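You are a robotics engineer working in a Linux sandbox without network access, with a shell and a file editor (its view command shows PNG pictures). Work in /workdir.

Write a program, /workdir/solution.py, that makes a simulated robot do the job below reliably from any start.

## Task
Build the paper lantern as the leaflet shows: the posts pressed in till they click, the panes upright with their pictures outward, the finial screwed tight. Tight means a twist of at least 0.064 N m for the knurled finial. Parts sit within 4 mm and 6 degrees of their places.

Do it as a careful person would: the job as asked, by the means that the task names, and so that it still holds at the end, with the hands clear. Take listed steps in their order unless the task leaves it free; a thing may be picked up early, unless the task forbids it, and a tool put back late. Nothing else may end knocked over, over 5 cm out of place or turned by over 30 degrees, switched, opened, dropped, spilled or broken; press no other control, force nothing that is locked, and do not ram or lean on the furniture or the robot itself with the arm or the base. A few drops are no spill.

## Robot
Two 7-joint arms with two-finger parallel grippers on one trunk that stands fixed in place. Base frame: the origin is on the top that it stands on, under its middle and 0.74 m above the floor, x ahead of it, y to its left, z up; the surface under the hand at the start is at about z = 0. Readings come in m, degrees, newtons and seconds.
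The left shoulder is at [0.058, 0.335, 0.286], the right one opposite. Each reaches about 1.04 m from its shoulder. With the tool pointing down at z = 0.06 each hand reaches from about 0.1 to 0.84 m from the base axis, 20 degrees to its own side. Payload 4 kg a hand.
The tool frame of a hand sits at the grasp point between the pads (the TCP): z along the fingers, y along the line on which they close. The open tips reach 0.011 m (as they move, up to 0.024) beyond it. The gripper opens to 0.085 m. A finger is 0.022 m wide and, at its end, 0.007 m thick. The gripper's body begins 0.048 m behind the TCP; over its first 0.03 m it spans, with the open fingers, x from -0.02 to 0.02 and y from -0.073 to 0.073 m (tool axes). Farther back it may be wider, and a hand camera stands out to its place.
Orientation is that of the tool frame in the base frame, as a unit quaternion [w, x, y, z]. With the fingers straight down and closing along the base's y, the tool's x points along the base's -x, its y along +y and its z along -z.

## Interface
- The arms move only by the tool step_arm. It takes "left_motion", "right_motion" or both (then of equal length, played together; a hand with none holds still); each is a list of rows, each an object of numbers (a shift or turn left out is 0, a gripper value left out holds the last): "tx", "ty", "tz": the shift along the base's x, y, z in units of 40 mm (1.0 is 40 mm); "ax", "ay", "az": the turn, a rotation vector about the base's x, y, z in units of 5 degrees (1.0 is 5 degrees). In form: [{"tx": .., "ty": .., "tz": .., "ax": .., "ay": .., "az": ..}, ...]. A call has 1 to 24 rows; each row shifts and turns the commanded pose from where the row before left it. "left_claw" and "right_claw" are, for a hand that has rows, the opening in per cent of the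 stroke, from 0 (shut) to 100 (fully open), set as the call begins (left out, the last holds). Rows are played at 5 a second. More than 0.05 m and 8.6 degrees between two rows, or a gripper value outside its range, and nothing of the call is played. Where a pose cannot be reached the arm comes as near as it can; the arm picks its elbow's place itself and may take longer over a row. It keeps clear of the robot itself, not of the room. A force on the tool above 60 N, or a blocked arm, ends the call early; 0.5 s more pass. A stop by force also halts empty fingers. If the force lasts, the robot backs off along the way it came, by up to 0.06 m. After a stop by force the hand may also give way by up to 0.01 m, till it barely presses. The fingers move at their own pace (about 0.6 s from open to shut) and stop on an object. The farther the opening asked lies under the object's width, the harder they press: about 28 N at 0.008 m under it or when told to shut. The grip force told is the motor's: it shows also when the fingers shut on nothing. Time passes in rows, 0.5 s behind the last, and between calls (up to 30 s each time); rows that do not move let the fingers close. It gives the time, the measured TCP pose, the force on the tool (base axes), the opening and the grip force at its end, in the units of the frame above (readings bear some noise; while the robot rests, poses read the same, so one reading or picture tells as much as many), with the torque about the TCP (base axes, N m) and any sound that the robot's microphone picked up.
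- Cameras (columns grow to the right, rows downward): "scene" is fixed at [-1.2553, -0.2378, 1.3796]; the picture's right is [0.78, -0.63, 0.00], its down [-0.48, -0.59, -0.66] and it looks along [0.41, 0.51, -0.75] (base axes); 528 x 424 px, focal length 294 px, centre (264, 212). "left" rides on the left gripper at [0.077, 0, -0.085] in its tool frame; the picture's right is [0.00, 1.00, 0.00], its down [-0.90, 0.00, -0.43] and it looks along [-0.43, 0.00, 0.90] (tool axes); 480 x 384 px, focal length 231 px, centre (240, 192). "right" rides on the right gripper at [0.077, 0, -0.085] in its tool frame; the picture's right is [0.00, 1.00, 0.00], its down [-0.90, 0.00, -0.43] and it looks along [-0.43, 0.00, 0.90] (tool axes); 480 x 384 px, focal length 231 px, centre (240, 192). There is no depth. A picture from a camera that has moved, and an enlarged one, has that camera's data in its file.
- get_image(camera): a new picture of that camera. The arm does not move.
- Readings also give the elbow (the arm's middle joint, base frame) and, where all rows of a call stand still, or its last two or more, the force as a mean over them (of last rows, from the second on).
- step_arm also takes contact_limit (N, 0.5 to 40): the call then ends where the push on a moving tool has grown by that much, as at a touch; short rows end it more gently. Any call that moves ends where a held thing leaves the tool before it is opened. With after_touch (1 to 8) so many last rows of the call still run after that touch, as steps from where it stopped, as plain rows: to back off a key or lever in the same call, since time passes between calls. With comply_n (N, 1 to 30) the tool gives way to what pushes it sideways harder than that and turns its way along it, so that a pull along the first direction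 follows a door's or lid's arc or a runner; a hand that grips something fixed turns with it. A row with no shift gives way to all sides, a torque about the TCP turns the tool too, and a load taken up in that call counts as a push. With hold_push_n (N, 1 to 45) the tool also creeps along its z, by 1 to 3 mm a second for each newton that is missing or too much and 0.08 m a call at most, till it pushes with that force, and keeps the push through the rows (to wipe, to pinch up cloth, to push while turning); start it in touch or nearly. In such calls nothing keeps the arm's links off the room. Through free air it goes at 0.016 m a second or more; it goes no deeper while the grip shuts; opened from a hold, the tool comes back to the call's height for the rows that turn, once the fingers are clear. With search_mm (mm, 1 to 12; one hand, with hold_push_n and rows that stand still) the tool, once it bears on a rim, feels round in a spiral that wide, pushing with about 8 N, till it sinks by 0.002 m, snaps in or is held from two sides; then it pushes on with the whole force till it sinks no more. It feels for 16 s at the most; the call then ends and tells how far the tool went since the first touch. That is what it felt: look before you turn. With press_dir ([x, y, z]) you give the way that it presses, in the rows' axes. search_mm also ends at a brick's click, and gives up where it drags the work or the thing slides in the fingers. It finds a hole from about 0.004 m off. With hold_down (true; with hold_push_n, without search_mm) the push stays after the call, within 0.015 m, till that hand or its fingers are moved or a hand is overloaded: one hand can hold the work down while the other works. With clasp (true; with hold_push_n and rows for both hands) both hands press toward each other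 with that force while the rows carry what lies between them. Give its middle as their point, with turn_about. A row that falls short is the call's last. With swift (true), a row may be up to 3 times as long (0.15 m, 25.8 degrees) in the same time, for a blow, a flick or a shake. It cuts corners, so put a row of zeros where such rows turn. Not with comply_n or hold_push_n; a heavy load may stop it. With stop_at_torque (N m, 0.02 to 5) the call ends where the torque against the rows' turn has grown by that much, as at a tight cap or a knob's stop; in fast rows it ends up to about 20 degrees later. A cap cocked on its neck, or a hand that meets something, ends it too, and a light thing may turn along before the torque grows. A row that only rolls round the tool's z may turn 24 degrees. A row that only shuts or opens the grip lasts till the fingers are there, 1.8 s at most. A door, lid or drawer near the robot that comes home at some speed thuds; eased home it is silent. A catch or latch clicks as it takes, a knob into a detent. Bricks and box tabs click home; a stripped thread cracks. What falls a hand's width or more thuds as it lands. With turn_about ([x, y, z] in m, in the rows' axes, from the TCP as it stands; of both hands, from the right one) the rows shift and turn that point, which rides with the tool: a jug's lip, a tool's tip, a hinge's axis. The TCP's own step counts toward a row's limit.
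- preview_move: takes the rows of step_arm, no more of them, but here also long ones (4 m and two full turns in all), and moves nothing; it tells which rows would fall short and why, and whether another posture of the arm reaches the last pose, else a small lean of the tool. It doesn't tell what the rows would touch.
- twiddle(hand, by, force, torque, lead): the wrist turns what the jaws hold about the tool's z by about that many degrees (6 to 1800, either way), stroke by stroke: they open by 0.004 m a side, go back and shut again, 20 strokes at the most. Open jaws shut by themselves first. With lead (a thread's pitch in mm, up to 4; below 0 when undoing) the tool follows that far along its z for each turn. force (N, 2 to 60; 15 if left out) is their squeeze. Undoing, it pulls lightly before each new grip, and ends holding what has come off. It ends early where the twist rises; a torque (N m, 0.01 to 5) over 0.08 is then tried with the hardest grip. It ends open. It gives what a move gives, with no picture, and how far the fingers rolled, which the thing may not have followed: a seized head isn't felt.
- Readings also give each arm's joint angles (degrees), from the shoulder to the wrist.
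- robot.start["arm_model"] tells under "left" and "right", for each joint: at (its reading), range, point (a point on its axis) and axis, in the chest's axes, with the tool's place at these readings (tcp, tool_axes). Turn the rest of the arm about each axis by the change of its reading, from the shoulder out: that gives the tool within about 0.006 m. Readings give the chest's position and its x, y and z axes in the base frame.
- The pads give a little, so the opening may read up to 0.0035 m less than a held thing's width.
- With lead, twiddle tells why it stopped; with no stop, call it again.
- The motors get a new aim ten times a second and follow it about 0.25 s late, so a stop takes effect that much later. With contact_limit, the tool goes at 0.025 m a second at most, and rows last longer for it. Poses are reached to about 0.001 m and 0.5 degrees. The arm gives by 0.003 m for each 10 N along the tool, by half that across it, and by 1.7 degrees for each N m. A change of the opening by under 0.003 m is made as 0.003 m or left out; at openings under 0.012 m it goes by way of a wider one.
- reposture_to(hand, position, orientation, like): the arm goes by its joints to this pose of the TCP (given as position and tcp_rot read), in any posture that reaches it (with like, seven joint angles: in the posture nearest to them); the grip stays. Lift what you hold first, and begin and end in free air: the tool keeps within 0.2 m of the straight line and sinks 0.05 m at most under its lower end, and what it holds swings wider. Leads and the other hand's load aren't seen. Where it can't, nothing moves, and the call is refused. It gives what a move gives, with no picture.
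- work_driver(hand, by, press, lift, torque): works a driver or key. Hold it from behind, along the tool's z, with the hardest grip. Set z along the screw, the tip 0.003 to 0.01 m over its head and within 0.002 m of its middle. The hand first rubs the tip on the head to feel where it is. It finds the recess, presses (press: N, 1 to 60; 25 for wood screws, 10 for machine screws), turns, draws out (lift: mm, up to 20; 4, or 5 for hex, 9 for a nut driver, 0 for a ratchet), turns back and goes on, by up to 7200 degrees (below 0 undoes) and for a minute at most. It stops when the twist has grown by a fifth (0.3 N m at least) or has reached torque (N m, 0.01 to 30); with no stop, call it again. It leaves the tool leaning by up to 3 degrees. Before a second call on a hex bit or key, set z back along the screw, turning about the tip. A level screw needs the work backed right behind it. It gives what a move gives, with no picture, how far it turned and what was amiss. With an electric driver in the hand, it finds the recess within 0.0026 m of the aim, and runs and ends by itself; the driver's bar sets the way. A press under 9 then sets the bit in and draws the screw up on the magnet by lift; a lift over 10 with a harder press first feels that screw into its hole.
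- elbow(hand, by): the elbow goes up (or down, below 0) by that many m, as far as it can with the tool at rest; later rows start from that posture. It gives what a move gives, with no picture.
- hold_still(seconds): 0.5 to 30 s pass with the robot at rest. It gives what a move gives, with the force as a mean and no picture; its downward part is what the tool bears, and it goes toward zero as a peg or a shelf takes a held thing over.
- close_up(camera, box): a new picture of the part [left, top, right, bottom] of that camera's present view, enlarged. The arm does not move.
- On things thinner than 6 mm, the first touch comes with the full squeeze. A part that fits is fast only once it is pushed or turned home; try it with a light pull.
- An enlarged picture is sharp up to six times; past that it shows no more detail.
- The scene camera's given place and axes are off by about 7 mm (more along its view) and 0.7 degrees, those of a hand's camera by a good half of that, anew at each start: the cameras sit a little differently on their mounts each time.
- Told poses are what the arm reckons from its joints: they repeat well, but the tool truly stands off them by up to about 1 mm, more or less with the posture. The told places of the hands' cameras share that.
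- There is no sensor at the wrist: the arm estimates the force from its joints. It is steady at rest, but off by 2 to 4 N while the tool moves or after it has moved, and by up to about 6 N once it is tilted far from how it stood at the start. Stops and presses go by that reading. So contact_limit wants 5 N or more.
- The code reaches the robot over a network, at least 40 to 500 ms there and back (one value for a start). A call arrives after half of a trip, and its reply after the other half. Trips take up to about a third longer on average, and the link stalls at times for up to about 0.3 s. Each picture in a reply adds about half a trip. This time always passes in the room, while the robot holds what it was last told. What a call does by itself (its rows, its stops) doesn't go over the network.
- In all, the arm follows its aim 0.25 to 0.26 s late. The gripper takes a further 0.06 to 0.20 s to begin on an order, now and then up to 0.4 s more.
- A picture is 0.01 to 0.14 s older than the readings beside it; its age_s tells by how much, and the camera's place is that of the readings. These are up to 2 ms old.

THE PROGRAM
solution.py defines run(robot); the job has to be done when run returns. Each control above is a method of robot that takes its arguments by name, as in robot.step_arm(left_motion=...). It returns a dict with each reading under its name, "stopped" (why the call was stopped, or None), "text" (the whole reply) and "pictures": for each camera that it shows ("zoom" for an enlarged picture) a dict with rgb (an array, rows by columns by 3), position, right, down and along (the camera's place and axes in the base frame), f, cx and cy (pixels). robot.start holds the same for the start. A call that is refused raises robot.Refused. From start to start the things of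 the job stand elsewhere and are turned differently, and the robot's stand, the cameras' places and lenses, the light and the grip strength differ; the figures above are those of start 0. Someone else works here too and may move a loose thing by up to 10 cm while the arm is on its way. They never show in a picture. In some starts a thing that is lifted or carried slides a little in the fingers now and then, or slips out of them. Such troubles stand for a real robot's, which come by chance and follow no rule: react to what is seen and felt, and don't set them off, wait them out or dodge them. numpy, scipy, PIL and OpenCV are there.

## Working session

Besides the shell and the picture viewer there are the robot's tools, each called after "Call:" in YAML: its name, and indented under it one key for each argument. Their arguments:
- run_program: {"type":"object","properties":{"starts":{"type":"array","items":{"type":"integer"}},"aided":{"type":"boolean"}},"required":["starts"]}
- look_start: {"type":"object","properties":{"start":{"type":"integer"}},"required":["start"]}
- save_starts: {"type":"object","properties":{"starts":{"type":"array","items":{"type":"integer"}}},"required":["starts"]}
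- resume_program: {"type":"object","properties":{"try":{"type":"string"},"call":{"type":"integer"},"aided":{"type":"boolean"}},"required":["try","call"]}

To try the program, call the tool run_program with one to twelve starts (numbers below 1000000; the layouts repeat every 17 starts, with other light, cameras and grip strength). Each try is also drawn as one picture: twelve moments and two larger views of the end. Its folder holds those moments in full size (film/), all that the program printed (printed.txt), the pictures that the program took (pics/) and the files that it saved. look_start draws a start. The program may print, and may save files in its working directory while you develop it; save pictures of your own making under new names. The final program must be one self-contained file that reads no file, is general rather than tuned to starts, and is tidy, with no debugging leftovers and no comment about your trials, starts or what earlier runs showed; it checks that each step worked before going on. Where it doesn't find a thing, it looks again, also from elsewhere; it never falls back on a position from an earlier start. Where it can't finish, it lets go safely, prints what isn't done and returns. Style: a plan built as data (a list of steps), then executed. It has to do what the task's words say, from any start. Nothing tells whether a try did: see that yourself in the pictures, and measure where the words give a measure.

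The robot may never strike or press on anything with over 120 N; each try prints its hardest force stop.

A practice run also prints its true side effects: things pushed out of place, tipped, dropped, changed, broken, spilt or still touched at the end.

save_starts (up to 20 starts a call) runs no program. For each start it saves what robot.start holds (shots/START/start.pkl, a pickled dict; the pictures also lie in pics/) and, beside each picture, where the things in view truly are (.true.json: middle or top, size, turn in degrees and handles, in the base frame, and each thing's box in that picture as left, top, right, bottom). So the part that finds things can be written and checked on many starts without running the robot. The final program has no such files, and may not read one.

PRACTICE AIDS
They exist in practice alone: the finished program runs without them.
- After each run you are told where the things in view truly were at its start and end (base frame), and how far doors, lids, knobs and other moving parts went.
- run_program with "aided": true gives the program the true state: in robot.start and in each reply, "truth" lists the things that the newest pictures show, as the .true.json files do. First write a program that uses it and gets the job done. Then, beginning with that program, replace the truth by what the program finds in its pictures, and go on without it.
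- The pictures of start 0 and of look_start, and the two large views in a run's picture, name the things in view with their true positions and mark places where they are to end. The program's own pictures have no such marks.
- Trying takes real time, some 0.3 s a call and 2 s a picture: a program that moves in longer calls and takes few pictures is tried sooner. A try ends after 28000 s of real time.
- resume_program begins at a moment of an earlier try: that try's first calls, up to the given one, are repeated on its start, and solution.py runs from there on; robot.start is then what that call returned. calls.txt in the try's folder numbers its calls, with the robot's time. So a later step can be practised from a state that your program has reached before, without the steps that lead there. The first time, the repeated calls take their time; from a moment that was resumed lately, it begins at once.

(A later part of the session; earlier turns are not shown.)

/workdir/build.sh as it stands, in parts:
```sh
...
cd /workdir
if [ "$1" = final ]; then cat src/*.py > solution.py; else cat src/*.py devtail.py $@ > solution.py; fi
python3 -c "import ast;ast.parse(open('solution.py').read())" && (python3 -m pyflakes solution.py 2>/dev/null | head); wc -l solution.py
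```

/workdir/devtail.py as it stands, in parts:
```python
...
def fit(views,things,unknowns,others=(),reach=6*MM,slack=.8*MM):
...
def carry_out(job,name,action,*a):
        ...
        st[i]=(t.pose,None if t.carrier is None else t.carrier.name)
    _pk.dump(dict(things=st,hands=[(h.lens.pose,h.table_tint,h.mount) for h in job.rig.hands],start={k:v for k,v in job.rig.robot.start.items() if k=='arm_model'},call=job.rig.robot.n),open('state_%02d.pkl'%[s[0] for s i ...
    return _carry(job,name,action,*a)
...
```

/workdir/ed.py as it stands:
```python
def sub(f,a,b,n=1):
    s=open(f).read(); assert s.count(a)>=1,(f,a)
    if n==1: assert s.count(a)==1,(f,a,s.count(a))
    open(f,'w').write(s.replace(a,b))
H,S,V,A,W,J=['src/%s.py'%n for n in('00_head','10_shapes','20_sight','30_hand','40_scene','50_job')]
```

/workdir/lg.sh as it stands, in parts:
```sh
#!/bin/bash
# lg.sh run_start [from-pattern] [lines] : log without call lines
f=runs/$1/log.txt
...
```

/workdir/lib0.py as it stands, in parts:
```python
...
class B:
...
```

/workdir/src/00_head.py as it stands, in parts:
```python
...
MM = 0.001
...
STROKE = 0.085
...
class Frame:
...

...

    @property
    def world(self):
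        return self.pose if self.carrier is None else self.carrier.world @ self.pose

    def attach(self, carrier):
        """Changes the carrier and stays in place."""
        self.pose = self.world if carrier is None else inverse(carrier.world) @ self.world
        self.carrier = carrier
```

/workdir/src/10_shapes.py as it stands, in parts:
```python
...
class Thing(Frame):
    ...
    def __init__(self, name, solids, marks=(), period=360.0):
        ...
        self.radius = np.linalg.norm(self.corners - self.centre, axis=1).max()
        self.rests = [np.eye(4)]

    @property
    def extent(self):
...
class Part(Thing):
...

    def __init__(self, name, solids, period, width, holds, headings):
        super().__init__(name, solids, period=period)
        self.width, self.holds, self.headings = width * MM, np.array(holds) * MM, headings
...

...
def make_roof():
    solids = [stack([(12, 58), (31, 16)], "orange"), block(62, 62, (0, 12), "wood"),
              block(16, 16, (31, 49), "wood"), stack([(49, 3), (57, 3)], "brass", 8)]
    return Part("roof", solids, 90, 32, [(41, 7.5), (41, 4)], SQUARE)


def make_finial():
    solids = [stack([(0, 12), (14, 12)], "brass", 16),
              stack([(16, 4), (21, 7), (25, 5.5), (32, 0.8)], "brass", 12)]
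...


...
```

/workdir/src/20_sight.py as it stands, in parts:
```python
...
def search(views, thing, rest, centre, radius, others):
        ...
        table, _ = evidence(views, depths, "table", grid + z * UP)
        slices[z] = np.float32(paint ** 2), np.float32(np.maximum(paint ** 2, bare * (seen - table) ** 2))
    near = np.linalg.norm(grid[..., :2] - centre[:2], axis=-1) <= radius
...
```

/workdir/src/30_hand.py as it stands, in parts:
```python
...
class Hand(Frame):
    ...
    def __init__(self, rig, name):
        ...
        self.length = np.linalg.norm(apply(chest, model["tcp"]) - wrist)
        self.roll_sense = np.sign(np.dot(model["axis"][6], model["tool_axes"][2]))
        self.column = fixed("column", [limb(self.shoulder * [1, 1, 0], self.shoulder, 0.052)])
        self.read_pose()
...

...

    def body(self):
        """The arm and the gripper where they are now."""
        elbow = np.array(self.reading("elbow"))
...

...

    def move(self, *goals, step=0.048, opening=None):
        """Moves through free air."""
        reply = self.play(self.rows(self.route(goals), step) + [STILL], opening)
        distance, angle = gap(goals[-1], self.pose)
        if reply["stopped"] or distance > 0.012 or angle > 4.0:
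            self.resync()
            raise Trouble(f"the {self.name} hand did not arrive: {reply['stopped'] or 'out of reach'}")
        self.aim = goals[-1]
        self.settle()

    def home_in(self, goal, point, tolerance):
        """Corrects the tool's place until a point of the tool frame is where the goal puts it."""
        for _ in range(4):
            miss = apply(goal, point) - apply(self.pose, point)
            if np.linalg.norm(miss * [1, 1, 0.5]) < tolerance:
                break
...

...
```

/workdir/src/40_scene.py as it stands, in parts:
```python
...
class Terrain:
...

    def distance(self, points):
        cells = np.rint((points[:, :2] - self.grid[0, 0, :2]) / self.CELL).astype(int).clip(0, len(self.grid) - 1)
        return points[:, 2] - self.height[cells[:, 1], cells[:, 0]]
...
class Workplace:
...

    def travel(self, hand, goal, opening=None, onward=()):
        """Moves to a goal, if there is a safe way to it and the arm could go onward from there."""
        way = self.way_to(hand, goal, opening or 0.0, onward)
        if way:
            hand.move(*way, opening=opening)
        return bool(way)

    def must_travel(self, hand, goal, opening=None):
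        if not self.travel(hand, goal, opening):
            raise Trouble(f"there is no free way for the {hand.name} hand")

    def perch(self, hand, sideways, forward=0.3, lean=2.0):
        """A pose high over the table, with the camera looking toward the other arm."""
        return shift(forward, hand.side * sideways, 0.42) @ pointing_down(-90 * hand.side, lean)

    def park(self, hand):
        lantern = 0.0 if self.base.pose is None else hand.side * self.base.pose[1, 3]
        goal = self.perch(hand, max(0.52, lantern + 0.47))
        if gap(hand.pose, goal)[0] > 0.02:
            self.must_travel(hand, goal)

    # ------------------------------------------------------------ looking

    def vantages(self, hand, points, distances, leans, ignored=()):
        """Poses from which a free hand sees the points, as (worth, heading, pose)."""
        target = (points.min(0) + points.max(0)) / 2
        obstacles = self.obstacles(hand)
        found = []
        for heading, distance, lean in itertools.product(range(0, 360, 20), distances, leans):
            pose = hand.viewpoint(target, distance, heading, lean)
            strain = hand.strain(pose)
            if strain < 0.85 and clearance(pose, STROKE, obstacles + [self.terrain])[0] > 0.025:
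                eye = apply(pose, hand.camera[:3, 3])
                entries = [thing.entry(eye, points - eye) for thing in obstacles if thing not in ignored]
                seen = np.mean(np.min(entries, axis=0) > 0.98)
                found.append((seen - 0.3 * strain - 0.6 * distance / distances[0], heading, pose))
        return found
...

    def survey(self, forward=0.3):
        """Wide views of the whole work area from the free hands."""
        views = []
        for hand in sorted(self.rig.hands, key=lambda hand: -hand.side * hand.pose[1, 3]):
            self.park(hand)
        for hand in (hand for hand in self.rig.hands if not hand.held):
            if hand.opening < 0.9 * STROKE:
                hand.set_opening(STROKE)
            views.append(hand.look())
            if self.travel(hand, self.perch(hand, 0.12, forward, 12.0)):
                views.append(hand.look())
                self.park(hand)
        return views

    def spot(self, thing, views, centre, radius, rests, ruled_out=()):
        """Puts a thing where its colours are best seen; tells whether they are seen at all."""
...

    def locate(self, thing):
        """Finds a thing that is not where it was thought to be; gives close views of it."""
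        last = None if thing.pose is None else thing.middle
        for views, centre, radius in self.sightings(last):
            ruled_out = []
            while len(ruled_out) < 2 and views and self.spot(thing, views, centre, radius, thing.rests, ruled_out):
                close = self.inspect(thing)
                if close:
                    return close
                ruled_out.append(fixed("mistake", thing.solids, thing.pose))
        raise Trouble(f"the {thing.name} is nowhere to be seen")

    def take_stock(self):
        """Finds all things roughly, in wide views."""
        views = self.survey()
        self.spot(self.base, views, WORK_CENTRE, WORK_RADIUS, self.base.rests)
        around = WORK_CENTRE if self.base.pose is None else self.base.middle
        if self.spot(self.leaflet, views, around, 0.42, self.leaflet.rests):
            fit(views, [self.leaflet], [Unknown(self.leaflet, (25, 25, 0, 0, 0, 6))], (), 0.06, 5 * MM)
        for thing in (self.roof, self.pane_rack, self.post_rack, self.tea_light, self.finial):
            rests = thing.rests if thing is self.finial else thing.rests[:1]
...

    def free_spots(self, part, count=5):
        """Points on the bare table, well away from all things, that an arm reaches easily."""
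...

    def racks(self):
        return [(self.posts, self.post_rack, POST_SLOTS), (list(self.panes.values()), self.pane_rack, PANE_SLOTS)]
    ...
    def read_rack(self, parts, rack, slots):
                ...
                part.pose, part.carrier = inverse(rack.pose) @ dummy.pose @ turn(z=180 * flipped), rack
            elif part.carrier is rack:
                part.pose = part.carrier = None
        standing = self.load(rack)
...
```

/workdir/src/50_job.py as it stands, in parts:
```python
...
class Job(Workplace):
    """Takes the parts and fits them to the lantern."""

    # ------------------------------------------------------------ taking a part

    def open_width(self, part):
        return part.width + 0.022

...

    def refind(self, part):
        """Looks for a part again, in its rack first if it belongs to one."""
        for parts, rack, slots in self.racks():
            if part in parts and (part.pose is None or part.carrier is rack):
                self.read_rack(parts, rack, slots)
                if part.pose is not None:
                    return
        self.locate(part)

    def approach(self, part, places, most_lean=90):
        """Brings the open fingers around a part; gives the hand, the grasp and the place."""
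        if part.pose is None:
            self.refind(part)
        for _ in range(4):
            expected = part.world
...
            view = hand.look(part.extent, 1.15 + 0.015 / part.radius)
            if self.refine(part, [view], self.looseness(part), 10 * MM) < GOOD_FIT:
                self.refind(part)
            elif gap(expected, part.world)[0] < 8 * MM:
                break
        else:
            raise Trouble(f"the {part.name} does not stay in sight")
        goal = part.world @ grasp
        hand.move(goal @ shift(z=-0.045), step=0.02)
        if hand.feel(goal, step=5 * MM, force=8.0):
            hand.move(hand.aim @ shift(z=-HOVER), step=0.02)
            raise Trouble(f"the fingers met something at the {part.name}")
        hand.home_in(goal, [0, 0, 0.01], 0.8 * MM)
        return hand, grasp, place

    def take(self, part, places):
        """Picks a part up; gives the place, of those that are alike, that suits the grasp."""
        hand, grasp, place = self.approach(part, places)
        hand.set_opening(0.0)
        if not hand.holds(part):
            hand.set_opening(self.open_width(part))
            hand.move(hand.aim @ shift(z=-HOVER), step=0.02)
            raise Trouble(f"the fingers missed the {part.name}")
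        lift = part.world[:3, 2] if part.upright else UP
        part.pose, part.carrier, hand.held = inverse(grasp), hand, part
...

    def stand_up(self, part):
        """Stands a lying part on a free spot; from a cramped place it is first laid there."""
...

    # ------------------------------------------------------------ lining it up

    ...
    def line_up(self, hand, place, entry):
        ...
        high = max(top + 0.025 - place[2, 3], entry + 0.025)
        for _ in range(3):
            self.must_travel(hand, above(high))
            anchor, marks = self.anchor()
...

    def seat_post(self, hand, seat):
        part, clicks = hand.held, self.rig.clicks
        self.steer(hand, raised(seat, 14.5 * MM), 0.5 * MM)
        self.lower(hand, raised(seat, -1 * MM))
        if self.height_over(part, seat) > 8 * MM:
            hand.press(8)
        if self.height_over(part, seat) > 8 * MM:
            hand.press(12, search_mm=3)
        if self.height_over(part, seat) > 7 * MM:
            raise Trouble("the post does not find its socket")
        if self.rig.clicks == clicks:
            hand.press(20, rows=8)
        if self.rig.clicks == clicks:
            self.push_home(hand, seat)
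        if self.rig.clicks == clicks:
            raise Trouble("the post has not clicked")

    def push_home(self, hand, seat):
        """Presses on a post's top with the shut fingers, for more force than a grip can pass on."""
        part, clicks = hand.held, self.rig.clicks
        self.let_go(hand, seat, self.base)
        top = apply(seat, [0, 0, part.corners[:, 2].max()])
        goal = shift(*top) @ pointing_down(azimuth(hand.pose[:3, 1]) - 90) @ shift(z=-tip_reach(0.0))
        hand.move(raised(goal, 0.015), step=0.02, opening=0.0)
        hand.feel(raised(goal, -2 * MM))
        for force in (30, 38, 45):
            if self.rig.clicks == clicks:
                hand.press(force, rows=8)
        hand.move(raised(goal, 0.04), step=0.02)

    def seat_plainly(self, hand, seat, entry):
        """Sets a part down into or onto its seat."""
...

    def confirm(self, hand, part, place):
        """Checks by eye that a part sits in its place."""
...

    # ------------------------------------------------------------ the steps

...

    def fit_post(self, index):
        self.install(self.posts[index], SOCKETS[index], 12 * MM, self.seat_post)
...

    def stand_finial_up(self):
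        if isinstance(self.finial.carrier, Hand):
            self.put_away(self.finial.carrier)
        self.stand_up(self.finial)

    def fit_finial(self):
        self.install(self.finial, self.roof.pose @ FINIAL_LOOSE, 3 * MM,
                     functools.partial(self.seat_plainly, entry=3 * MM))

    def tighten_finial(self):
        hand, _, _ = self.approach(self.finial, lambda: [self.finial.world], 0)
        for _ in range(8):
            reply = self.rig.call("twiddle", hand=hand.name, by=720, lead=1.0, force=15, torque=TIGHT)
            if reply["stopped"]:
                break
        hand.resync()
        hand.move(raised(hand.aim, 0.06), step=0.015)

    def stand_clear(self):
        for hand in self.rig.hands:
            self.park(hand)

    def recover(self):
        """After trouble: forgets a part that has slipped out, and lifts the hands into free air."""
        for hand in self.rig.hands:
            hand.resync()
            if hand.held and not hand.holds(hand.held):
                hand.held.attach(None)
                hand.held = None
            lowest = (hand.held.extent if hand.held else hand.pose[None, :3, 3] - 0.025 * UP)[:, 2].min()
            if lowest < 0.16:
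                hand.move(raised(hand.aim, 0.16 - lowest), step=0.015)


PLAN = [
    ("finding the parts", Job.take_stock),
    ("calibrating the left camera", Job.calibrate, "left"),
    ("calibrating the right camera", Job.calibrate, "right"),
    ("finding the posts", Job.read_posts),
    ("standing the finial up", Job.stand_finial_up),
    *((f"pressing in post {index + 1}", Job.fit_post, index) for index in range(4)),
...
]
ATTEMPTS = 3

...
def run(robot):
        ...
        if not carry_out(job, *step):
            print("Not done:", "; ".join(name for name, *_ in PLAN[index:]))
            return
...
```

```bash
cd /workdir; cat > tr.py <<'E'
import pickle,sys
# tr.py run name [from to]
T=pickle.load(open('runs/%s/truth.pkl'%sys.argv[1],'rb'))
a,b=(int(sys.argv[3]),int(sys.argv[4])) if len(sys.argv)>3 else (0,9999)
for name in T:
    if sys.argv[2] in name:
        last=None
        for n,ts in sorted(T[name].items()):
            s=' ; '.join('%s y%.0f t%.0f'%([round(v*1000) for v in t['centre']],t['yaw'],t['tilt']) for t in ts)
            if a<=n<=b and s!=last: print(name,'#%d'%n,s)
            last=s
E
python3 tr.py 016_start134 finial 85 115; python3 tr.py 016_start121 'post rack'; python3 tr.py 016_start132 finial 0 75;  W=150 ./lg.sh 016_start121 'STEP pressing in post 3' 22 | grep -v home_in; W=150 ./lg.sh 016_start121 'STEP putting on the finial' 12
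```

```text
knurled finial #94 [332, 99, 12] y-17 t90
post rack #14 [236, -275, 11] y-67 t0
post rack #190 [237, -263, 11] y-47 t0
post rack #191 [237, -263, 11] y-46 t0
knurled finial #1 [379, 119, 12] y-10 t90
knurled finial #63 [402, 195, 12] y-134 t90
knurled finial #64 [399, 210, 12] y159 t90
STEP pressing in post 3 t258 call 154
   grasp post left pick (195.7 -261.0 134.3|y-67.4 t179.8) strain 0.00 place (254.4 45.1 138.0|y-89.9 t179.9) strain 0.00
   fit038 t265 post 0.90 (196.4 -260.4 10.5|y22.9 t0.5) | post[1.1,0.6,0.1,-0.6,0.1,0.2] cpu0.0
   TROUBLE t272 the post has left the fingers
   grasp post left pick (196.5 -259.1 164.5|y-67.0 t179.3) strain 0.00 place (254.4 45.1 138.0|y-89.9 t179.9) strain 0.00
   fit039 t275 post 0.35 (195.9 -259.5 40.5|y22.5 t0.7) | post[0.2,0.9,0,0,0,-0.5] cpu0.0
   search post (196.3 -258.9 0.0|y13.5 t0.0) 0.39
   search post (207.6 -72.4 9.0|y0.0 t90.0) 0.13
   search post (194.3 -260.9 0.0|y54.0 t0.0) 0.49
   fit040 t297 post 0.60 (191.7 -260.6 0.1|y53.6 t0.0) | post[-2.6,0.3,0.1,0,0,-0.4] cpu0.1
   search post (243.9 -242.9 9.0|y171.9 t90.0) 0.10
   fit041 t297 post 0.12 (247.3 -253.3 9.0|y164.2 t90.0) | post[5.1,-2.7,0,0,0,-7.7] cpu0.1
   grasp post left pick (191.7 -260.6 124.1|y53.6 t180.0) strain 0.29 place (254.4 45.1 138.0|y0.1 t179.9) strain 0.00
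   fit042 t309 post 0.57 (197.8 -258.6 0.1|y46.5 t0.0) | post[6.1,2.0,0,0,0,-7.1] cpu0.0
   fit043 t321 base 0.94 (300.3 -0.6 -0.1|y0.1 t0.1) post 0.54  post 0.76  | base[1.1,-0.8,0,0,0,0] cpu0.1
   fit044 t331 post 0.59 (248.3 44.1 47.9|y0.4 t0.3) base 0.94  post 0.85  post 0.51  | base[-0.5,0,0.4,-0.2,-0.2,0] View[0.2,-0.2,-0.8,0.1,0.1,0] pos
   fit045 t333 post 0.72 (252.9 45.5 44.8|y0.3 t0.6) base 0.93  post 0.82  post 0.49  | base[0.1,-0.1,-0.4,-0.1,0,0] View[0,0.3,-1.0,0,0.1,0] post[0.2
   fit046 t346 post 0.92 (254.5 44.4 14.6|y0.2 t0.3) base 0.84  post 0.84  post 0.59  | base[-0.1,0.2,0.3,0,-0.1,0.2] View[-0.1,0.6,-0.7,0.1,0,0] post
STEP pressing in post 4 t346 call 213
STEP putting on the finial t697 call 443
   grasp finial left pick (21.7 -170.7 26.1|y-90.0 t180.0) strain 0.00 place (299.7 -0.6 206.1|y-89.4 t179.9) strain 0.00
   fit083 t709 finial 0.46 (21.9 -170.5 -0.1|y0.0 t0.0) | finia[0.1,0.2,-0.1,0,0,0] cpu0.0
   search finial (19.9 -170.5 0.0|y0.0 t0.0) 0.86
   search finial (29.2 -163.2 11.8|y-135.0 t90.0) 0.67
   search finial (21.9 -168.5 0.0|y0.0 t0.0) 0.77
   fit084 t725 finial 0.55 (21.6 -170.5 -0.1|y0.0 t0.0) | finia[-0.2,-2.0,-0.1,0,0,0] cpu0.1
   search finial (29.2 -163.2 11.8|y-135.0 t90.0) 0.72
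   fit085 t725 finial 0.23 (27.9 -166.5 11.8|y-142.5 t90.0) | finia[-2.6,-1.7,0,0,0,-7.5] cpu0.1
   grasp finial left pick (21.6 -170.5 26.1|y-90.0 t180.0) strain 0.00 place (299.7 -0.6 206.1|y-89.4 t179.9) strain 0.00
   fit086 t728 finial 0.45 (21.8 -170.4 -0.1|y0.0 t0.0) | finia[0.1,0.1,-0.1,0,0,0] cpu0.0
   search finial (19.8 -170.4 0.0|y0.0 t0.0) 0.83
```

```bash
cd /workdir; python3 -c "
import cv2,numpy as np,glob
ims=[cv2.imread(f) for f in ['runs/016_start121/fits/083.jpg','runs/016_start121/fits/084.jpg','runs/016_start127/fits/083.jpg']]
ims2=[cv2.imread('runs/016_start127/fits/%03d.jpg'%i) for i in (81,82)]
cv2.imwrite('my/a.png',np.vstack([np.hstack(ims),np.hstack(ims2)]))"; ./lg.sh 016_start127 'STEP putting on the finial' 12; ./lg.sh 016_start119 'STEP finding the parts' 4; ./lg.sh 016_start120 'STEP finding the parts' 10
```

```text
STEP putting on the finial t623 call 387
   grasp finial left pick (32.0 -149.3 26.1|y-60.0 t180.0) strain 0.00 place (299.3 101.1 206.9|y-59.9 t180.0) strain 0.00
   fit073 t635 finial 0.46 (31.7 -149.0 -0.1|y0.0 t0.0) | finia[-0.3,0.3,0,0,0,0] cpu0.0
   search finial (31.7 -149.0 0.0|y0.0 t0.0) 0.86
   search finial (39.0 -143.7 11.8|y-135.0 t90.0) 0.65
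   search finial (31.7 -147.0 0.0|y0.0 t0.0) 0.78
   fit074 t647 finial 0.54 (31.5 -149.2 -0.2|y0.0 t0.0) | finia[-0.2,-2.2,-0.2,0,0,0] cpu0.1
   search finial (39.0 -141.7 11.8|y-135.0 t90.0) 0.70
   fit075 t647 finial 0.17 (38.1 -146.6 11.9|y-151.5 t90.0) | finia[-3.7,-1.3,0.1,0,0,-16.5] cpu0.1
   grasp finial left pick (31.5 -149.2 26.0|y-60.0 t180.0) strain 0.00 place (299.3 101.1 206.9|y-59.9 t180.0) strain 0.00
   fit076 t650 finial 0.48 (31.4 -149.2 -0.2|y0.0 t0.0) | finia[-0.1,0,0,0,0,0] cpu0.0
   search finial (31.4 -149.2 0.0|y0.0 t0.0) 0.85
STEP finding the parts t0 call 0
   search base (278.8 144.2 0.0|y46.9 t0.0) 0.69
   search leaflet (646.8 -23.8 0.0|y63.0 t0.0) 0.14
   fit001 t26 leaflet 0.36 (674.9 -42.5 0.0|y61.2 t0.0) | leafl[28.2,-18.8,0,0,0,-1.8] cpu0.1
STEP finding the parts t0 call 0
   search base (291.5 97.6 0.0|y0.0 t0.0) 0.64
   search leaflet (587.5 81.6 0.0|y3.0 t0.0) 0.30
   fit001 t26 leaflet 0.55 (612.9 78.4 0.0|y0.0 t0.0) | leafl[25.3,-3.2,0,0,0,-3.0] cpu0.1
   search roof (378.3 -85.8 0.0|y0.0 t0.0) 0.39
   search pane rack (222.0 345.5 0.0|y0.0 t0.0) 0.68
   search post rack (219.8 -90.3 0.0|y58.6 t0.0) 0.22
   search tea light (248.0 -278.0 0.0|y0.0 t0.0) 0.40
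   search finial (188.0 -44.0 0.0|y0.0 t0.0) 0.26
   search finial (172.8 -53.1 11.8|y34.6 t90.0) 0.28
```

View /workdir/my/a.png

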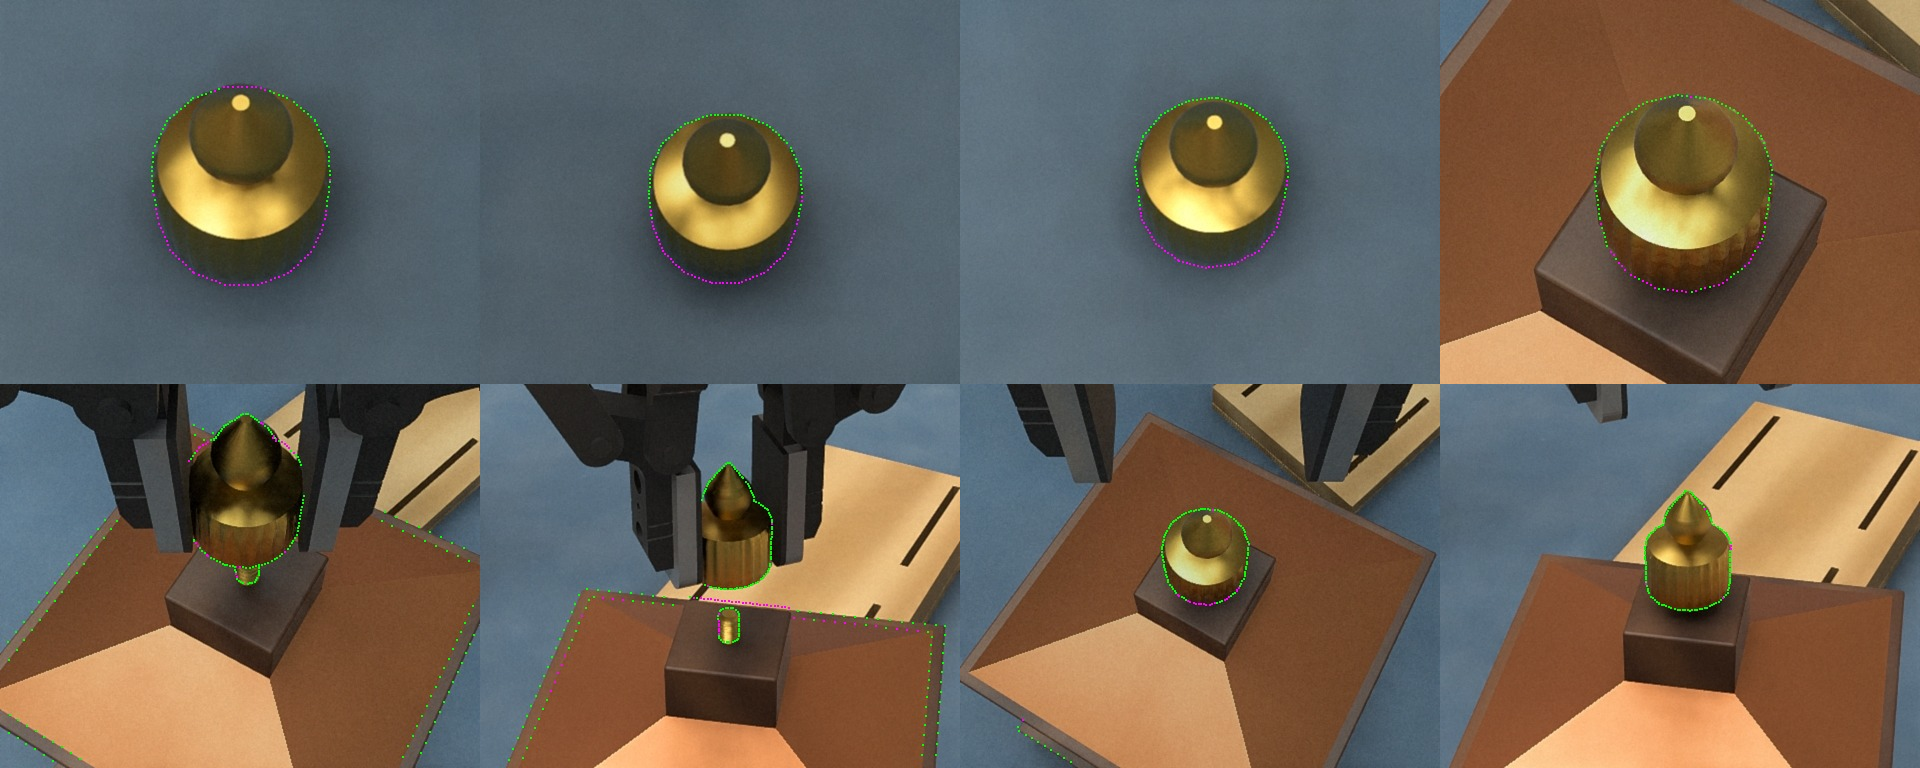

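```bash
cd /workdir; cp -r src my/src_016; python3 - <<'E'
from ed import *
def cut(f,a,b,new):
    s=open(f).read(); i=s.index(a); j=s.index(b,i) if b else len(s); open(f,'w').write(s[:i]+new+s[j:])
# ---- shapes
sub(S,'''period, width, holds, headings):
        super().__init__(name, solids, period=period)''','''period, width, holds, headings, marks=()):
        super().__init__(name, solids, marks, period)''')
sub(S,'''        self.rests = [np.eye(4)]
''','''        self.rests = [np.eye(4)]
        self.last_seen = None
''')
sub(S,'''    def distance(self, points):
        local = apply(inverse(self.world), points)''','''    def forget(self):
        """Gives up the thing's pose; where it was last stays as a hint."""
        if self.pose is not None:
            self.last_seen, self.pose, self.carrier = self.middle * [1, 1, 0], None, None

    def distance(self, points):
        local = apply(inverse(self.world), points)''')
sub(S,'block(16, 16, (31, 49), "wood")','block(16, 16, (31, 49))')
sub(S,'''stack([(0, 12), (14, 12)], "brass", 16)''','''stack([(0, 12), (14, 12)], "brass", 24)''')
sub(S,'''    return Part("finial", solids, 1, 24, [(8, 5.5), (13, 3.5), (9, 1.5)], ROUND)''','''    rim = stack([(14, 12), (14.05, 12)], sides=24)
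    return Part("finial", solids, 1, 24, [(8, 5.5), (13, 3.5), (9, 1.5)], ROUND, [rim])''')
sub(V,'bare * (seen - table) ** 2))','bare * (0.7 + 0.3 * seen - table) ** 2))')
# ---- hand
sub(A,'''        self.roll_sense = np.sign(np.dot(model["axis"][6], model["tool_axes"][2]))
''','''        self.swivel_sense = np.sign(model["axis"][0][2])
        self.roll_sense = np.sign(np.dot(model["axis"][6], model["tool_axes"][2]))
''')
sub(A,'''    def body(self):
        """The arm and''','''    @property
    def twisted(self):
        """Whether the arm has wound itself far out of its upright plane."""
        joints = self.reading("joint angles")
        return abs(joints[2]) > 60 or abs(joints[4]) > 100

    def untwist(self, goal):
        """Goes by the joints to a pose high in the air, with the arm in its upright plane."""
        _, bend, roll, elbow = self.posture(goal)
        wrist = apply(goal, [0, 0, -self.length])
        like = [self.swivel_sense * azimuth(wrist - self.shoulder), angle_between(elbow - self.shoulder, UP),
                0.0, angle_between(elbow - self.shoulder, wrist - elbow), 0.0, bend, roll]
        x, y, z, w = Rotation.from_matrix(goal[:3, :3]).as_quat().tolist()
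        self.rig.call("reposture_to", hand=self.name, position=goal[:3, 3].tolist(), orientation=[w, x, y, z],
                      like=[float(angle) for angle in like])
        self.resync()

    def body(self):
        """The arm and''')
cut(A,'    def move(self, *goals','    def home_in(','''    def move(self, *goals, step=0.048, opening=None):
        """Moves through free air."""
        for way in (goals, goals[-1:]):
            stopped = self.play(self.rows(self.route(way), step) + [STILL], opening)["stopped"]
            distance, angle = gap(goals[-1], self.pose)
            if not stopped and distance < 5 * MM and angle < 3:
                self.aim = goals[-1]
                self.settle()
                return
            self.resync()
            if stopped or distance > 0.03 or angle > 10:
                break
        raise Trouble(f"the {self.name} hand did not arrive: {stopped or 'out of reach'}")

''')
# ---- scene
sub(W,'''    def distance(self, points):
        cells''','''    def match(self, thing):
        """The pose in which a large thing covers most of the clutter; None where it covers little."""
        count = math.ceil(thing.radius / self.CELL) + 3
        patch = np.dstack(np.meshgrid(*[np.arange(-count, count + 1) * self.CELL] * 2, [1 * MM]))
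        best = 0.6, None
        for yaw in range(0, int(thing.period), 3):
            outside = thing.solids[0].distance(apply(turn(z=-yaw), patch))
            inner, ring = np.float32(outside < 0), np.float32((outside > 0) & (outside < 0.03))
            score = cv2.filter2D(np.float32(self.clutter), -1, inner / inner.sum() - 0.3 * ring / ring.sum())
            peak = np.unravel_index(score.argmax(), score.shape)
            if score[peak] > best[0]:
                best = score[peak], shift(*self.grid[peak]) @ turn(z=yaw)
        return best[1]

    def distance(self, points):
        cells''')
cut(W,'    def travel(self','    # ------------------------------------------------------------ looking','''    def travel(self, hand, goal, opening=None, onward=()):
        """Moves to a goal, if there is a safe way to it and the arm could go onward from there."""
        way = self.way_to(hand, goal, opening or 0.0, onward)
        if not way and hand.twisted:
            self.park(hand)
            way = self.way_to(hand, goal, opening or 0.0, onward)
        if way:
            hand.move(*way, opening=opening)
        return bool(way)

    def must_travel(self, hand, goal):
        if not self.travel(hand, goal):
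            self.park(self.rig.other(hand))
            self.park(hand)
            if not self.travel(hand, goal):
                raise Trouble(f"there is no free way for the {hand.name} hand")

    def perch(self, hand, forward, sideways, lean=2.0):
        """A pose high over the table, with the camera looking toward the other arm."""
        return shift(forward, hand.side * sideways, 0.42) @ pointing_down(-90 * hand.side, lean)

    def park(self, hand):
        """Takes a hand out of the way, and its arm into an easy posture."""
        lantern = 0.0 if self.base.pose is None else hand.side * self.base.pose[1, 3]
        goal = self.perch(hand, 0.37, max(0.57, lantern + 0.47))
        if gap(hand.pose, goal)[0] > 0.02:
            way = self.way_to(hand, goal, 0.0)
            if way:
                hand.move(*way)
            else:
                hand.move(at_height(hand.aim, max(hand.aim[2, 3], 0.36)))
                hand.untwist(goal)
        if hand.twisted:
            hand.untwist(goal)

''')
cut(W,'    def survey(self','    def spot(self','''    def survey(self, forward=0.3):
        """Wide views of the whole work area from the free hands."""
        views = []
        for hand in sorted(self.rig.hands, key=lambda hand: -hand.side * hand.pose[1, 3]):
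            self.park(hand)
        for hand in (hand for hand in self.rig.hands if not hand.held):
            for sideways, lean in ((0.52, 2.0), (0.12, 12.0)):
                if self.travel(hand, self.perch(hand, forward, sideways, lean), STROKE):
                    views.append(hand.look())
            self.park(hand)
        return views

''')
cut(W,'    def locate(self','    def take_stock(','''    def locate(self, thing):
        """Finds a thing that is not where it was thought to be; gives close views of it."""
        believed = thing.pose
        last = thing.last_seen if believed is None else thing.middle
        for views, centre, radius in self.sightings(last):
            ruled_out = []
            while len(ruled_out) < 3 and views and self.spot(thing, views, centre, radius, thing.rests, ruled_out):
                close = self.inspect(thing)
                if close:
                    return close
                ruled_out.append(fixed("mistake", thing.solids, thing.pose))
                thing.pose = believed
        raise Trouble(f"the {thing.name} is nowhere to be seen")

''')
sub(W,'''        self.spot(self.base, views, WORK_CENTRE, WORK_RADIUS, self.base.rests)
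        around = WORK_CENTRE if self.base.pose is None else self.base.middle
        if self.spot(self.leaflet, views, around, 0.42, self.leaflet.rests):
            fit(views, [self.leaflet], [Unknown(self.leaflet, (25, 25, 0, 0, 0, 6))], (), 0.06, 5 * MM)
        for thing in (self.roof,''','''        self.terrain.chart(views, [])
        self.leaflet.pose = self.terrain.match(self.leaflet)
        if self.leaflet.pose is None:
            raise Trouble("the leaflet is not to be seen")
        fit(views, [self.leaflet], [Unknown(self.leaflet, (6, 12, 0, 0, 0, 2))], (), 0.03, 4 * MM)
        for thing in (self.base, self.roof,''')
cut(W,'    def free_spots(','    def racks(self)','''    def free_spots(self, part):
        """Points on the bare table, well away from all things: a few in easy reach of each arm."""
        spare = self.terrain.spare()
        points, spare = self.terrain.grid[spare > 0.035], spare[spare > 0.035]
        for thing in self.known(part) + self.rig.stand:
            spare = np.minimum(spare, thing.distance(points + 0.012 * UP) - 0.03 * (thing is self.base))
        spots = []
        for hand in self.rig.hands:
            ahead, aside, _ = (points - hand.shoulder).T
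            price = (((np.hypot(ahead, aside) - 0.4) / 0.15) ** 2 + np.arctan2(aside, ahead) ** 4
                     - np.minimum(spare, 0.09) / 0.03 + np.linalg.norm(points - self.base.middle, axis=1) / 0.4)
            price[spare < 0.035] = math.inf
            for _ in range(4):
                for spot in spots:
                    price[np.linalg.norm(points - spot, axis=1) < 0.07] = math.inf
                if price.min(initial=math.inf) < 2:
                    spots.append(points[price.argmin()])
        return spots

''')
sub(W,'''            elif part.carrier is rack:
                part.pose = part.carrier = None''','''            elif part.carrier is rack:
                part.forget()''')
# ---- job
cut(J,'    def refind(self','    def take(self','''    def refind(self, part):
        """Looks for a part again: first on the lantern or in the rack that it belongs to."""
        if part.carrier is self.base:
            self.find_lantern()
            if self.seen_in_place(part, self.close_views(part)):
                return
        for parts, rack, slots in self.racks():
            if part in parts:
                self.read_rack(parts, rack, slots)
                if part.carrier is rack:
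                    return
        part.forget()
        self.locate(part)

    def stays(self, hand, part, spread, most):
        """Whether the hand's camera finds a part within so far of where it is thought to be."""
        expected = part.pose
        view = hand.look(part.extent, 1.15 + 0.015 / part.radius)
        if self.refine(part, [view], spread, 10 * MM) < GOOD_FIT:
            part.pose = expected
            hand.move(hand.aim @ shift(z=-max(0.0, HOVER - most / 8 / MM * HOVER)), step=0.02)
            self.refind(part)
            return False
        return gap(expected, part.pose)[0] < most

    def approach(self, part, places, most_lean=90):
        """Brings the open fingers around a part; gives the hand, the grasp and the place."""
        if part.pose is None:
            self.refind(part)
        for _ in range(5):
            hand, grasp, place = self.hover_over(part, places(), most_lean)
            miss = self.recheck(hand, part)
            if miss < 8 * MM:
                goal = part.world @ grasp
                hand.move(goal @ shift(z=-0.045), step=0.02)
                if hand.feel(goal, step=5 * MM, force=9.0):
                    miss = math.inf
                else:
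                    hand.home_in(goal, [0, 0, 0.01], 0.8 * MM)
                    miss = self.recheck(hand, part)
                if miss < 3 * MM:
                    return hand, grasp, place
                hand.move(goal @ shift(z=-HOVER), step=0.02)
            if miss == math.inf:
                self.refind(part)
        raise Trouble(f"the fingers do not get around the {part.name}")

''')
cut(J,'    def stays(self','    def approach(self','''    def recheck(self, hand, part):
        """How far the hand's camera finds a part from where it was thought to be."""
        expected = part.pose
        view = hand.look(part.extent, 1.15 + 0.015 / part.radius)
        if self.refine(part, [view], self.looseness(part), 10 * MM) < GOOD_FIT:
            part.pose = expected
            return math.inf
        return gap(expected, part.pose)[0]

''')
sub(J,'''            hand.move(hand.aim @ shift(z=-HOVER), step=0.02)
            raise Trouble(f"the fingers missed''','''            hand.move(hand.aim @ shift(z=-HOVER), step=0.02)
            part.forget()
            raise Trouble(f"the fingers missed''')
cut(J,'    def stand_up(self','    # ------------------------------------------------------------ lining','''    def rearrange(self, part):
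        """Takes a part to a free spot: standing if it has a flat foot and a hand can do it, else lying."""
        try:
            place = self.take(part, lambda: [] if part in self.posts else self.standing_places(part))
        except NoGrasp:
            place = self.take(part, lambda: self.lying_places(part))
        self.set_down(part.carrier, place)
        if not self.inspect(part):
            self.locate(part)

''')
sub(J,'''        for _ in range(3):
            self.must_travel(hand, above(high))''','''        for _ in range(4):
            self.must_travel(hand, above(high))''')
cut(J,'    def seat_post(self','    def seat_plainly(','''    def seat_post(self, hand, seat):
        part, clicks = hand.held, self.rig.clicks
        self.steer(hand, raised(seat, 14.5 * MM), 0.5 * MM)
        self.lower(hand, raised(seat, -1 * MM))
        for force, options in ((8, {}), (12, {"search_mm": 3})):
            if self.rig.clicks == clicks and self.height_over(part, seat) > 8 * MM:
                hand.press(force, **options)
        if self.rig.clicks == clicks:
            if self.height_over(part, seat) > 7 * MM:
                raise Trouble("the post does not find its socket")
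            hand.press(20, rows=8)
        if self.rig.clicks > clicks:
            self.clicked.add(part)

    def push_home(self, post):
        """Presses on a post's top with the shut fingers, for more force than a grip can pass on."""
        top = apply(post.world, [0, 0, post.corners[:, 2].max()])
        hand, clicks = min(self.rig.hands, key=lambda hand: np.linalg.norm(hand.pose[:3, 3] - top)), self.rig.clicks
        goal = shift(*top) @ pointing_down(azimuth(hand.pose[:3, 1]) - 90) @ shift(z=-tip_reach(0.0))
        self.must_travel(hand, raised(goal, 0.04))
        hand.move(raised(goal, 0.015), step=0.02, opening=0.0)
        hand.feel(raised(goal, -2 * MM))
        for force in (30, 38, 45):
            if self.rig.clicks == clicks:
                hand.press(force, rows=8)
        if self.rig.clicks > clicks:
            self.clicked.add(post)
        hand.move(raised(goal, 0.05), step=0.02)

''')
cut(J,'    def confirm(self','    # ------------------------------------------------------------ the steps','''    def close_views(self, part):
        return self.tour(self.nearest_hand(part.middle), [part], (0.3, 0.3), (-25, -10))

    def seen_in_place(self, part, views):
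        """Fits a part on the lantern to the views; tells whether they show it."""
        marks = [self.base] + [post for post in self.posts if post.carrier is self.base and post is not part]
        unknowns = [Unknown(self.base, (1.5, 1.5, 0.5, 0.1, 0.1, 0.7))]
        unknowns += [Unknown(view, (1, 1, 1, 0.1, 0.1, 0.1)) for view in views[1:]]
        unknowns += [Unknown(part, (1.5, 1.5, 2, 1.5, 1.5, 0 if part.period == 1 else 2))]
        if views and fit(views, [part, *marks], unknowns, self.known(), 8 * MM)[part] > GOOD_FIT:
            return True
        for unknown in unknowns:
            unknown.set(np.zeros(6))
        return False

    def confirm(self, part, place):
        """Checks by eye that a part sits in its place; in doubt from two more sides."""
        def sits(views):
            part.pose = place
            if not self.seen_in_place(part, views):
                return None
            distance, angle = gap(part.pose, place)
            return distance < SEAT_TOLERANCE[0] and angle < SEAT_TOLERANCE[1]

        points = np.vstack([part.extent, self.surroundings(part, place)])
        hands = sorted(self.rig.hands, key=lambda hand: np.linalg.norm(hand.pose[:3, 3] - part.middle))
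        verdict = sits([hand.look(points, 1.25) for hand in hands]) or sits(self.close_views(part))
        if verdict is None:
            self.find_lantern()
            verdict = sits(self.close_views(part))
        if not verdict:
            part.forget() if verdict is None else part.attach(None)
            raise Trouble(f"the {part.name} does not sit in its place")

    def install(self, part, place, entry, seat):
        """Takes a part, lines it up, seats it in its own way and lets go of it."""
        turns = (0,) if part.period == 180 else part.headings

        def places():
            return [self.base.world @ place @ turn(z=angle) for angle in turns]

        if isinstance(part.carrier, Hand):
            chosen = min(places(), key=lambda p: self.unease(part.carrier, p @ inverse(part.pose))
                         + gap(p, part.world)[1] / 200)
        else:
            try:
                chosen = self.take(part, places)
            except NoGrasp:
                self.rearrange(part)
                chosen = self.take(part, places)
        hand, chosen = part.carrier, inverse(self.base.world) @ chosen
        self.line_up(hand, chosen, entry)
        seat(hand, self.base.world @ chosen)
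        self.let_go(hand, self.base.world @ chosen, self.base)

    def put_in_place(self, part, place, entry, seat=None):
        if part.carrier is not self.base:
            self.install(part, place, entry, seat or functools.partial(self.seat_plainly, entry=entry))
        self.confirm(part, place)

''')
cut(J,'    def fit_post(self','PLAN = [','''    def stand_finial_up(self):
        if isinstance(self.finial.carrier, Hand):
            self.put_away(self.finial.carrier)
        if self.finial.pose is None or not self.inspect(self.finial):
            self.locate(self.finial)
        for _ in range(4):
            if not self.finial.upright:
                self.rearrange(self.finial)
        if not self.finial.upright:
            raise Trouble("the finial does not stay standing")

    def fit_post(self, index):
        post = self.posts[index]
        if post.carrier is not self.base:
            self.install(post, SOCKETS[index], 12 * MM, self.seat_post)
        if post not in self.clicked:
            self.confirm(post, SOCKETS[index] @ shift(z=1 * MM))
            self.push_home(post)
        if post not in self.clicked:
            raise Trouble("the post has not clicked")
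        post.pose = SOCKETS[index]

    def fit_tea_light(self):
        self.put_in_place(self.tea_light, TEA_LIGHT_PLACE, 6 * MM)

    def fit_pane(self, picture, side):
        self.put_in_place(self.panes[picture], PANE_PLACES[side], 107 * MM, self.seat_pane)

    def fit_roof(self):
        self.put_in_place(self.roof, ROOF_PLACE, 8 * MM)
        # From above, the lantern is now to be told by its roof.
        self.base.solids.append(placed(self.roof.solids[0], self.roof.pose))
        self.base.paint = self.roof.paint

    def fit_finial(self):
        self.put_in_place(self.finial, self.roof.pose @ FINIAL_LOOSE, 3 * MM)

    def tighten_finial(self):
        finial = self.finial
        if finial.carrier is not self.base:
            self.fit_finial()
        hand, _, _ = self.approach(finial, lambda: [finial.world], 0)
        stops = []
        while len(stops) < 12 and stops[-2:] != [True, True]:
            reply = self.rig.call("twiddle", hand=hand.name, by=60 if any(stops[-1:]) else 360,
                                  lead=1.0, force=15, torque=TIGHT)
            stops.append("torque asked" in str(reply["stopped"]))
        hand.resync()
        hand.move(raised(hand.aim, 0.06), step=0.015)
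        self.confirm(finial, self.roof.pose @ FINIAL_HOME)
        if stops[-2:] != [True, True]:
            raise Trouble("the finial does not get tight")

    def stand_clear(self):
        for hand in self.rig.hands:
            self.park(hand)

    def recover(self):
        """After trouble: forgets a part that has slipped out, and lifts the hands into free air."""
        for hand in self.rig.hands:
            hand.resync()
            if hand.held and not hand.holds(hand.held):
                hand.held.forget()
                hand.held = None
            lowest = (hand.held.extent if hand.held else hand.pose[None, :3, 3] - 0.025 * UP)[:, 2].min()
            if lowest < 0.16:
                hand.move(raised(hand.aim, 0.16 - lowest), step=0.015)

    def give_up(self):
        """Sets down what the hands hold and takes them away."""
        self.recover()
        for hand in self.rig.hands:
            if hand.held:
                self.put_away(hand)
        self.stand_clear()


''')
sub(J,'''    """Takes the parts and fits them to the lantern."""
''','''    """Takes the parts and fits them to the lantern."""

    def __init__(self, robot):
        super().__init__(robot)
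        self.clicked = set()
''')
sub(J,'ATTEMPTS = 3','ATTEMPTS = 4')
sub(J,'''            print("Not done:"''','''            carry_out(job, "letting go", Job.give_up)
            print("Not done:"''')
sub('devtail.py',"open('state_%02d.pkl'%[s[0] for s in _PLAN].index(name),'wb')","open('state_%02d.pkl'%([s[0] for s in _PLAN]+['letting go']).index(name),'wb')")
E
grep -n "def confirm" -A22 src/50_job.py | head -5; cat o_sur.py
```

```text
368:    def confirm(self, part, place):
369-        """Checks by eye that a part sits in its place; in doubt from two more sides."""
370-        def sits(views):
371-            part.pose = place
372-            if not self.seen_in_place(part, views):
from dv import *
import sys
ims=[]
for s in map(int,sys.argv[1:]):
    d,T=dat.survey(s); T+=list(dat.layout(s).values()); tt={}; views=[]
    for r in d['rec'][::-1]:
        v=View(r['pic'],Frame(np.eye(4)),parts(r['reply']),tt.get(r['hand'])); tt[r['hand']]=v.table_tint; views.append(v)
    known=[]; t0=time.time(); out=[]
    for th,name,rest in((make_base(),'lantern base',np.eye(4)),(make_leaflet(),'leaflet',np.eye(4)),(make_roof(),'lantern roof',np.eye(4)),(make_pane_rack(),'pane rack',np.eye(4)),(make_post_rack(),'post rack',np.eye(4)),(make_tea_light(),'battery tea light',np.eye(4)),(make_finial(),'knurled finial',shift(z=.012)@turn(y=90)@shift(z=-.012))):
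        c,r=(known[0].middle,.4) if name=='leaflet' else (np.array([.3,0,0]),.56)
        th.pose,sc=search(views,th,rest,c,r,known)
        if name=='leaflet': su=fit(views,[th],[Unknown(th,(25,25,0,0,0,6))]+[Unknown(v,(2,2,2,.3,.3,.3)) for v in views],known,reach=.06,slack=.005); [setattr(v,'pose',told_camera(r['pic'])) for v,r in zip(views,d['rec'][::-1])]
        known.append(th)
        t=min([t for t in T if t['name']==name] or [dict(centre=[0,0,0],yaw=0)],key=lambda t:abs(t['centre'][1]+.05))
        e=np.linalg.norm(th.middle[:2]-t['centre'][:2])*1000
        ey=wrap(azimuth(th.pose[:3,2])-t['yaw']) if 'finial' in name else wrap(azimuth(th.pose[:3,0])-t['yaw']-90,th.period)
        out.append('%s %.2f e%.0f/%.0f'%(name.split()[-1][:4],sc,e,ey))
    print(s,' | '.join(out),round(time.time()-t0,1),round(su[known[1]],2),flush=True)
```

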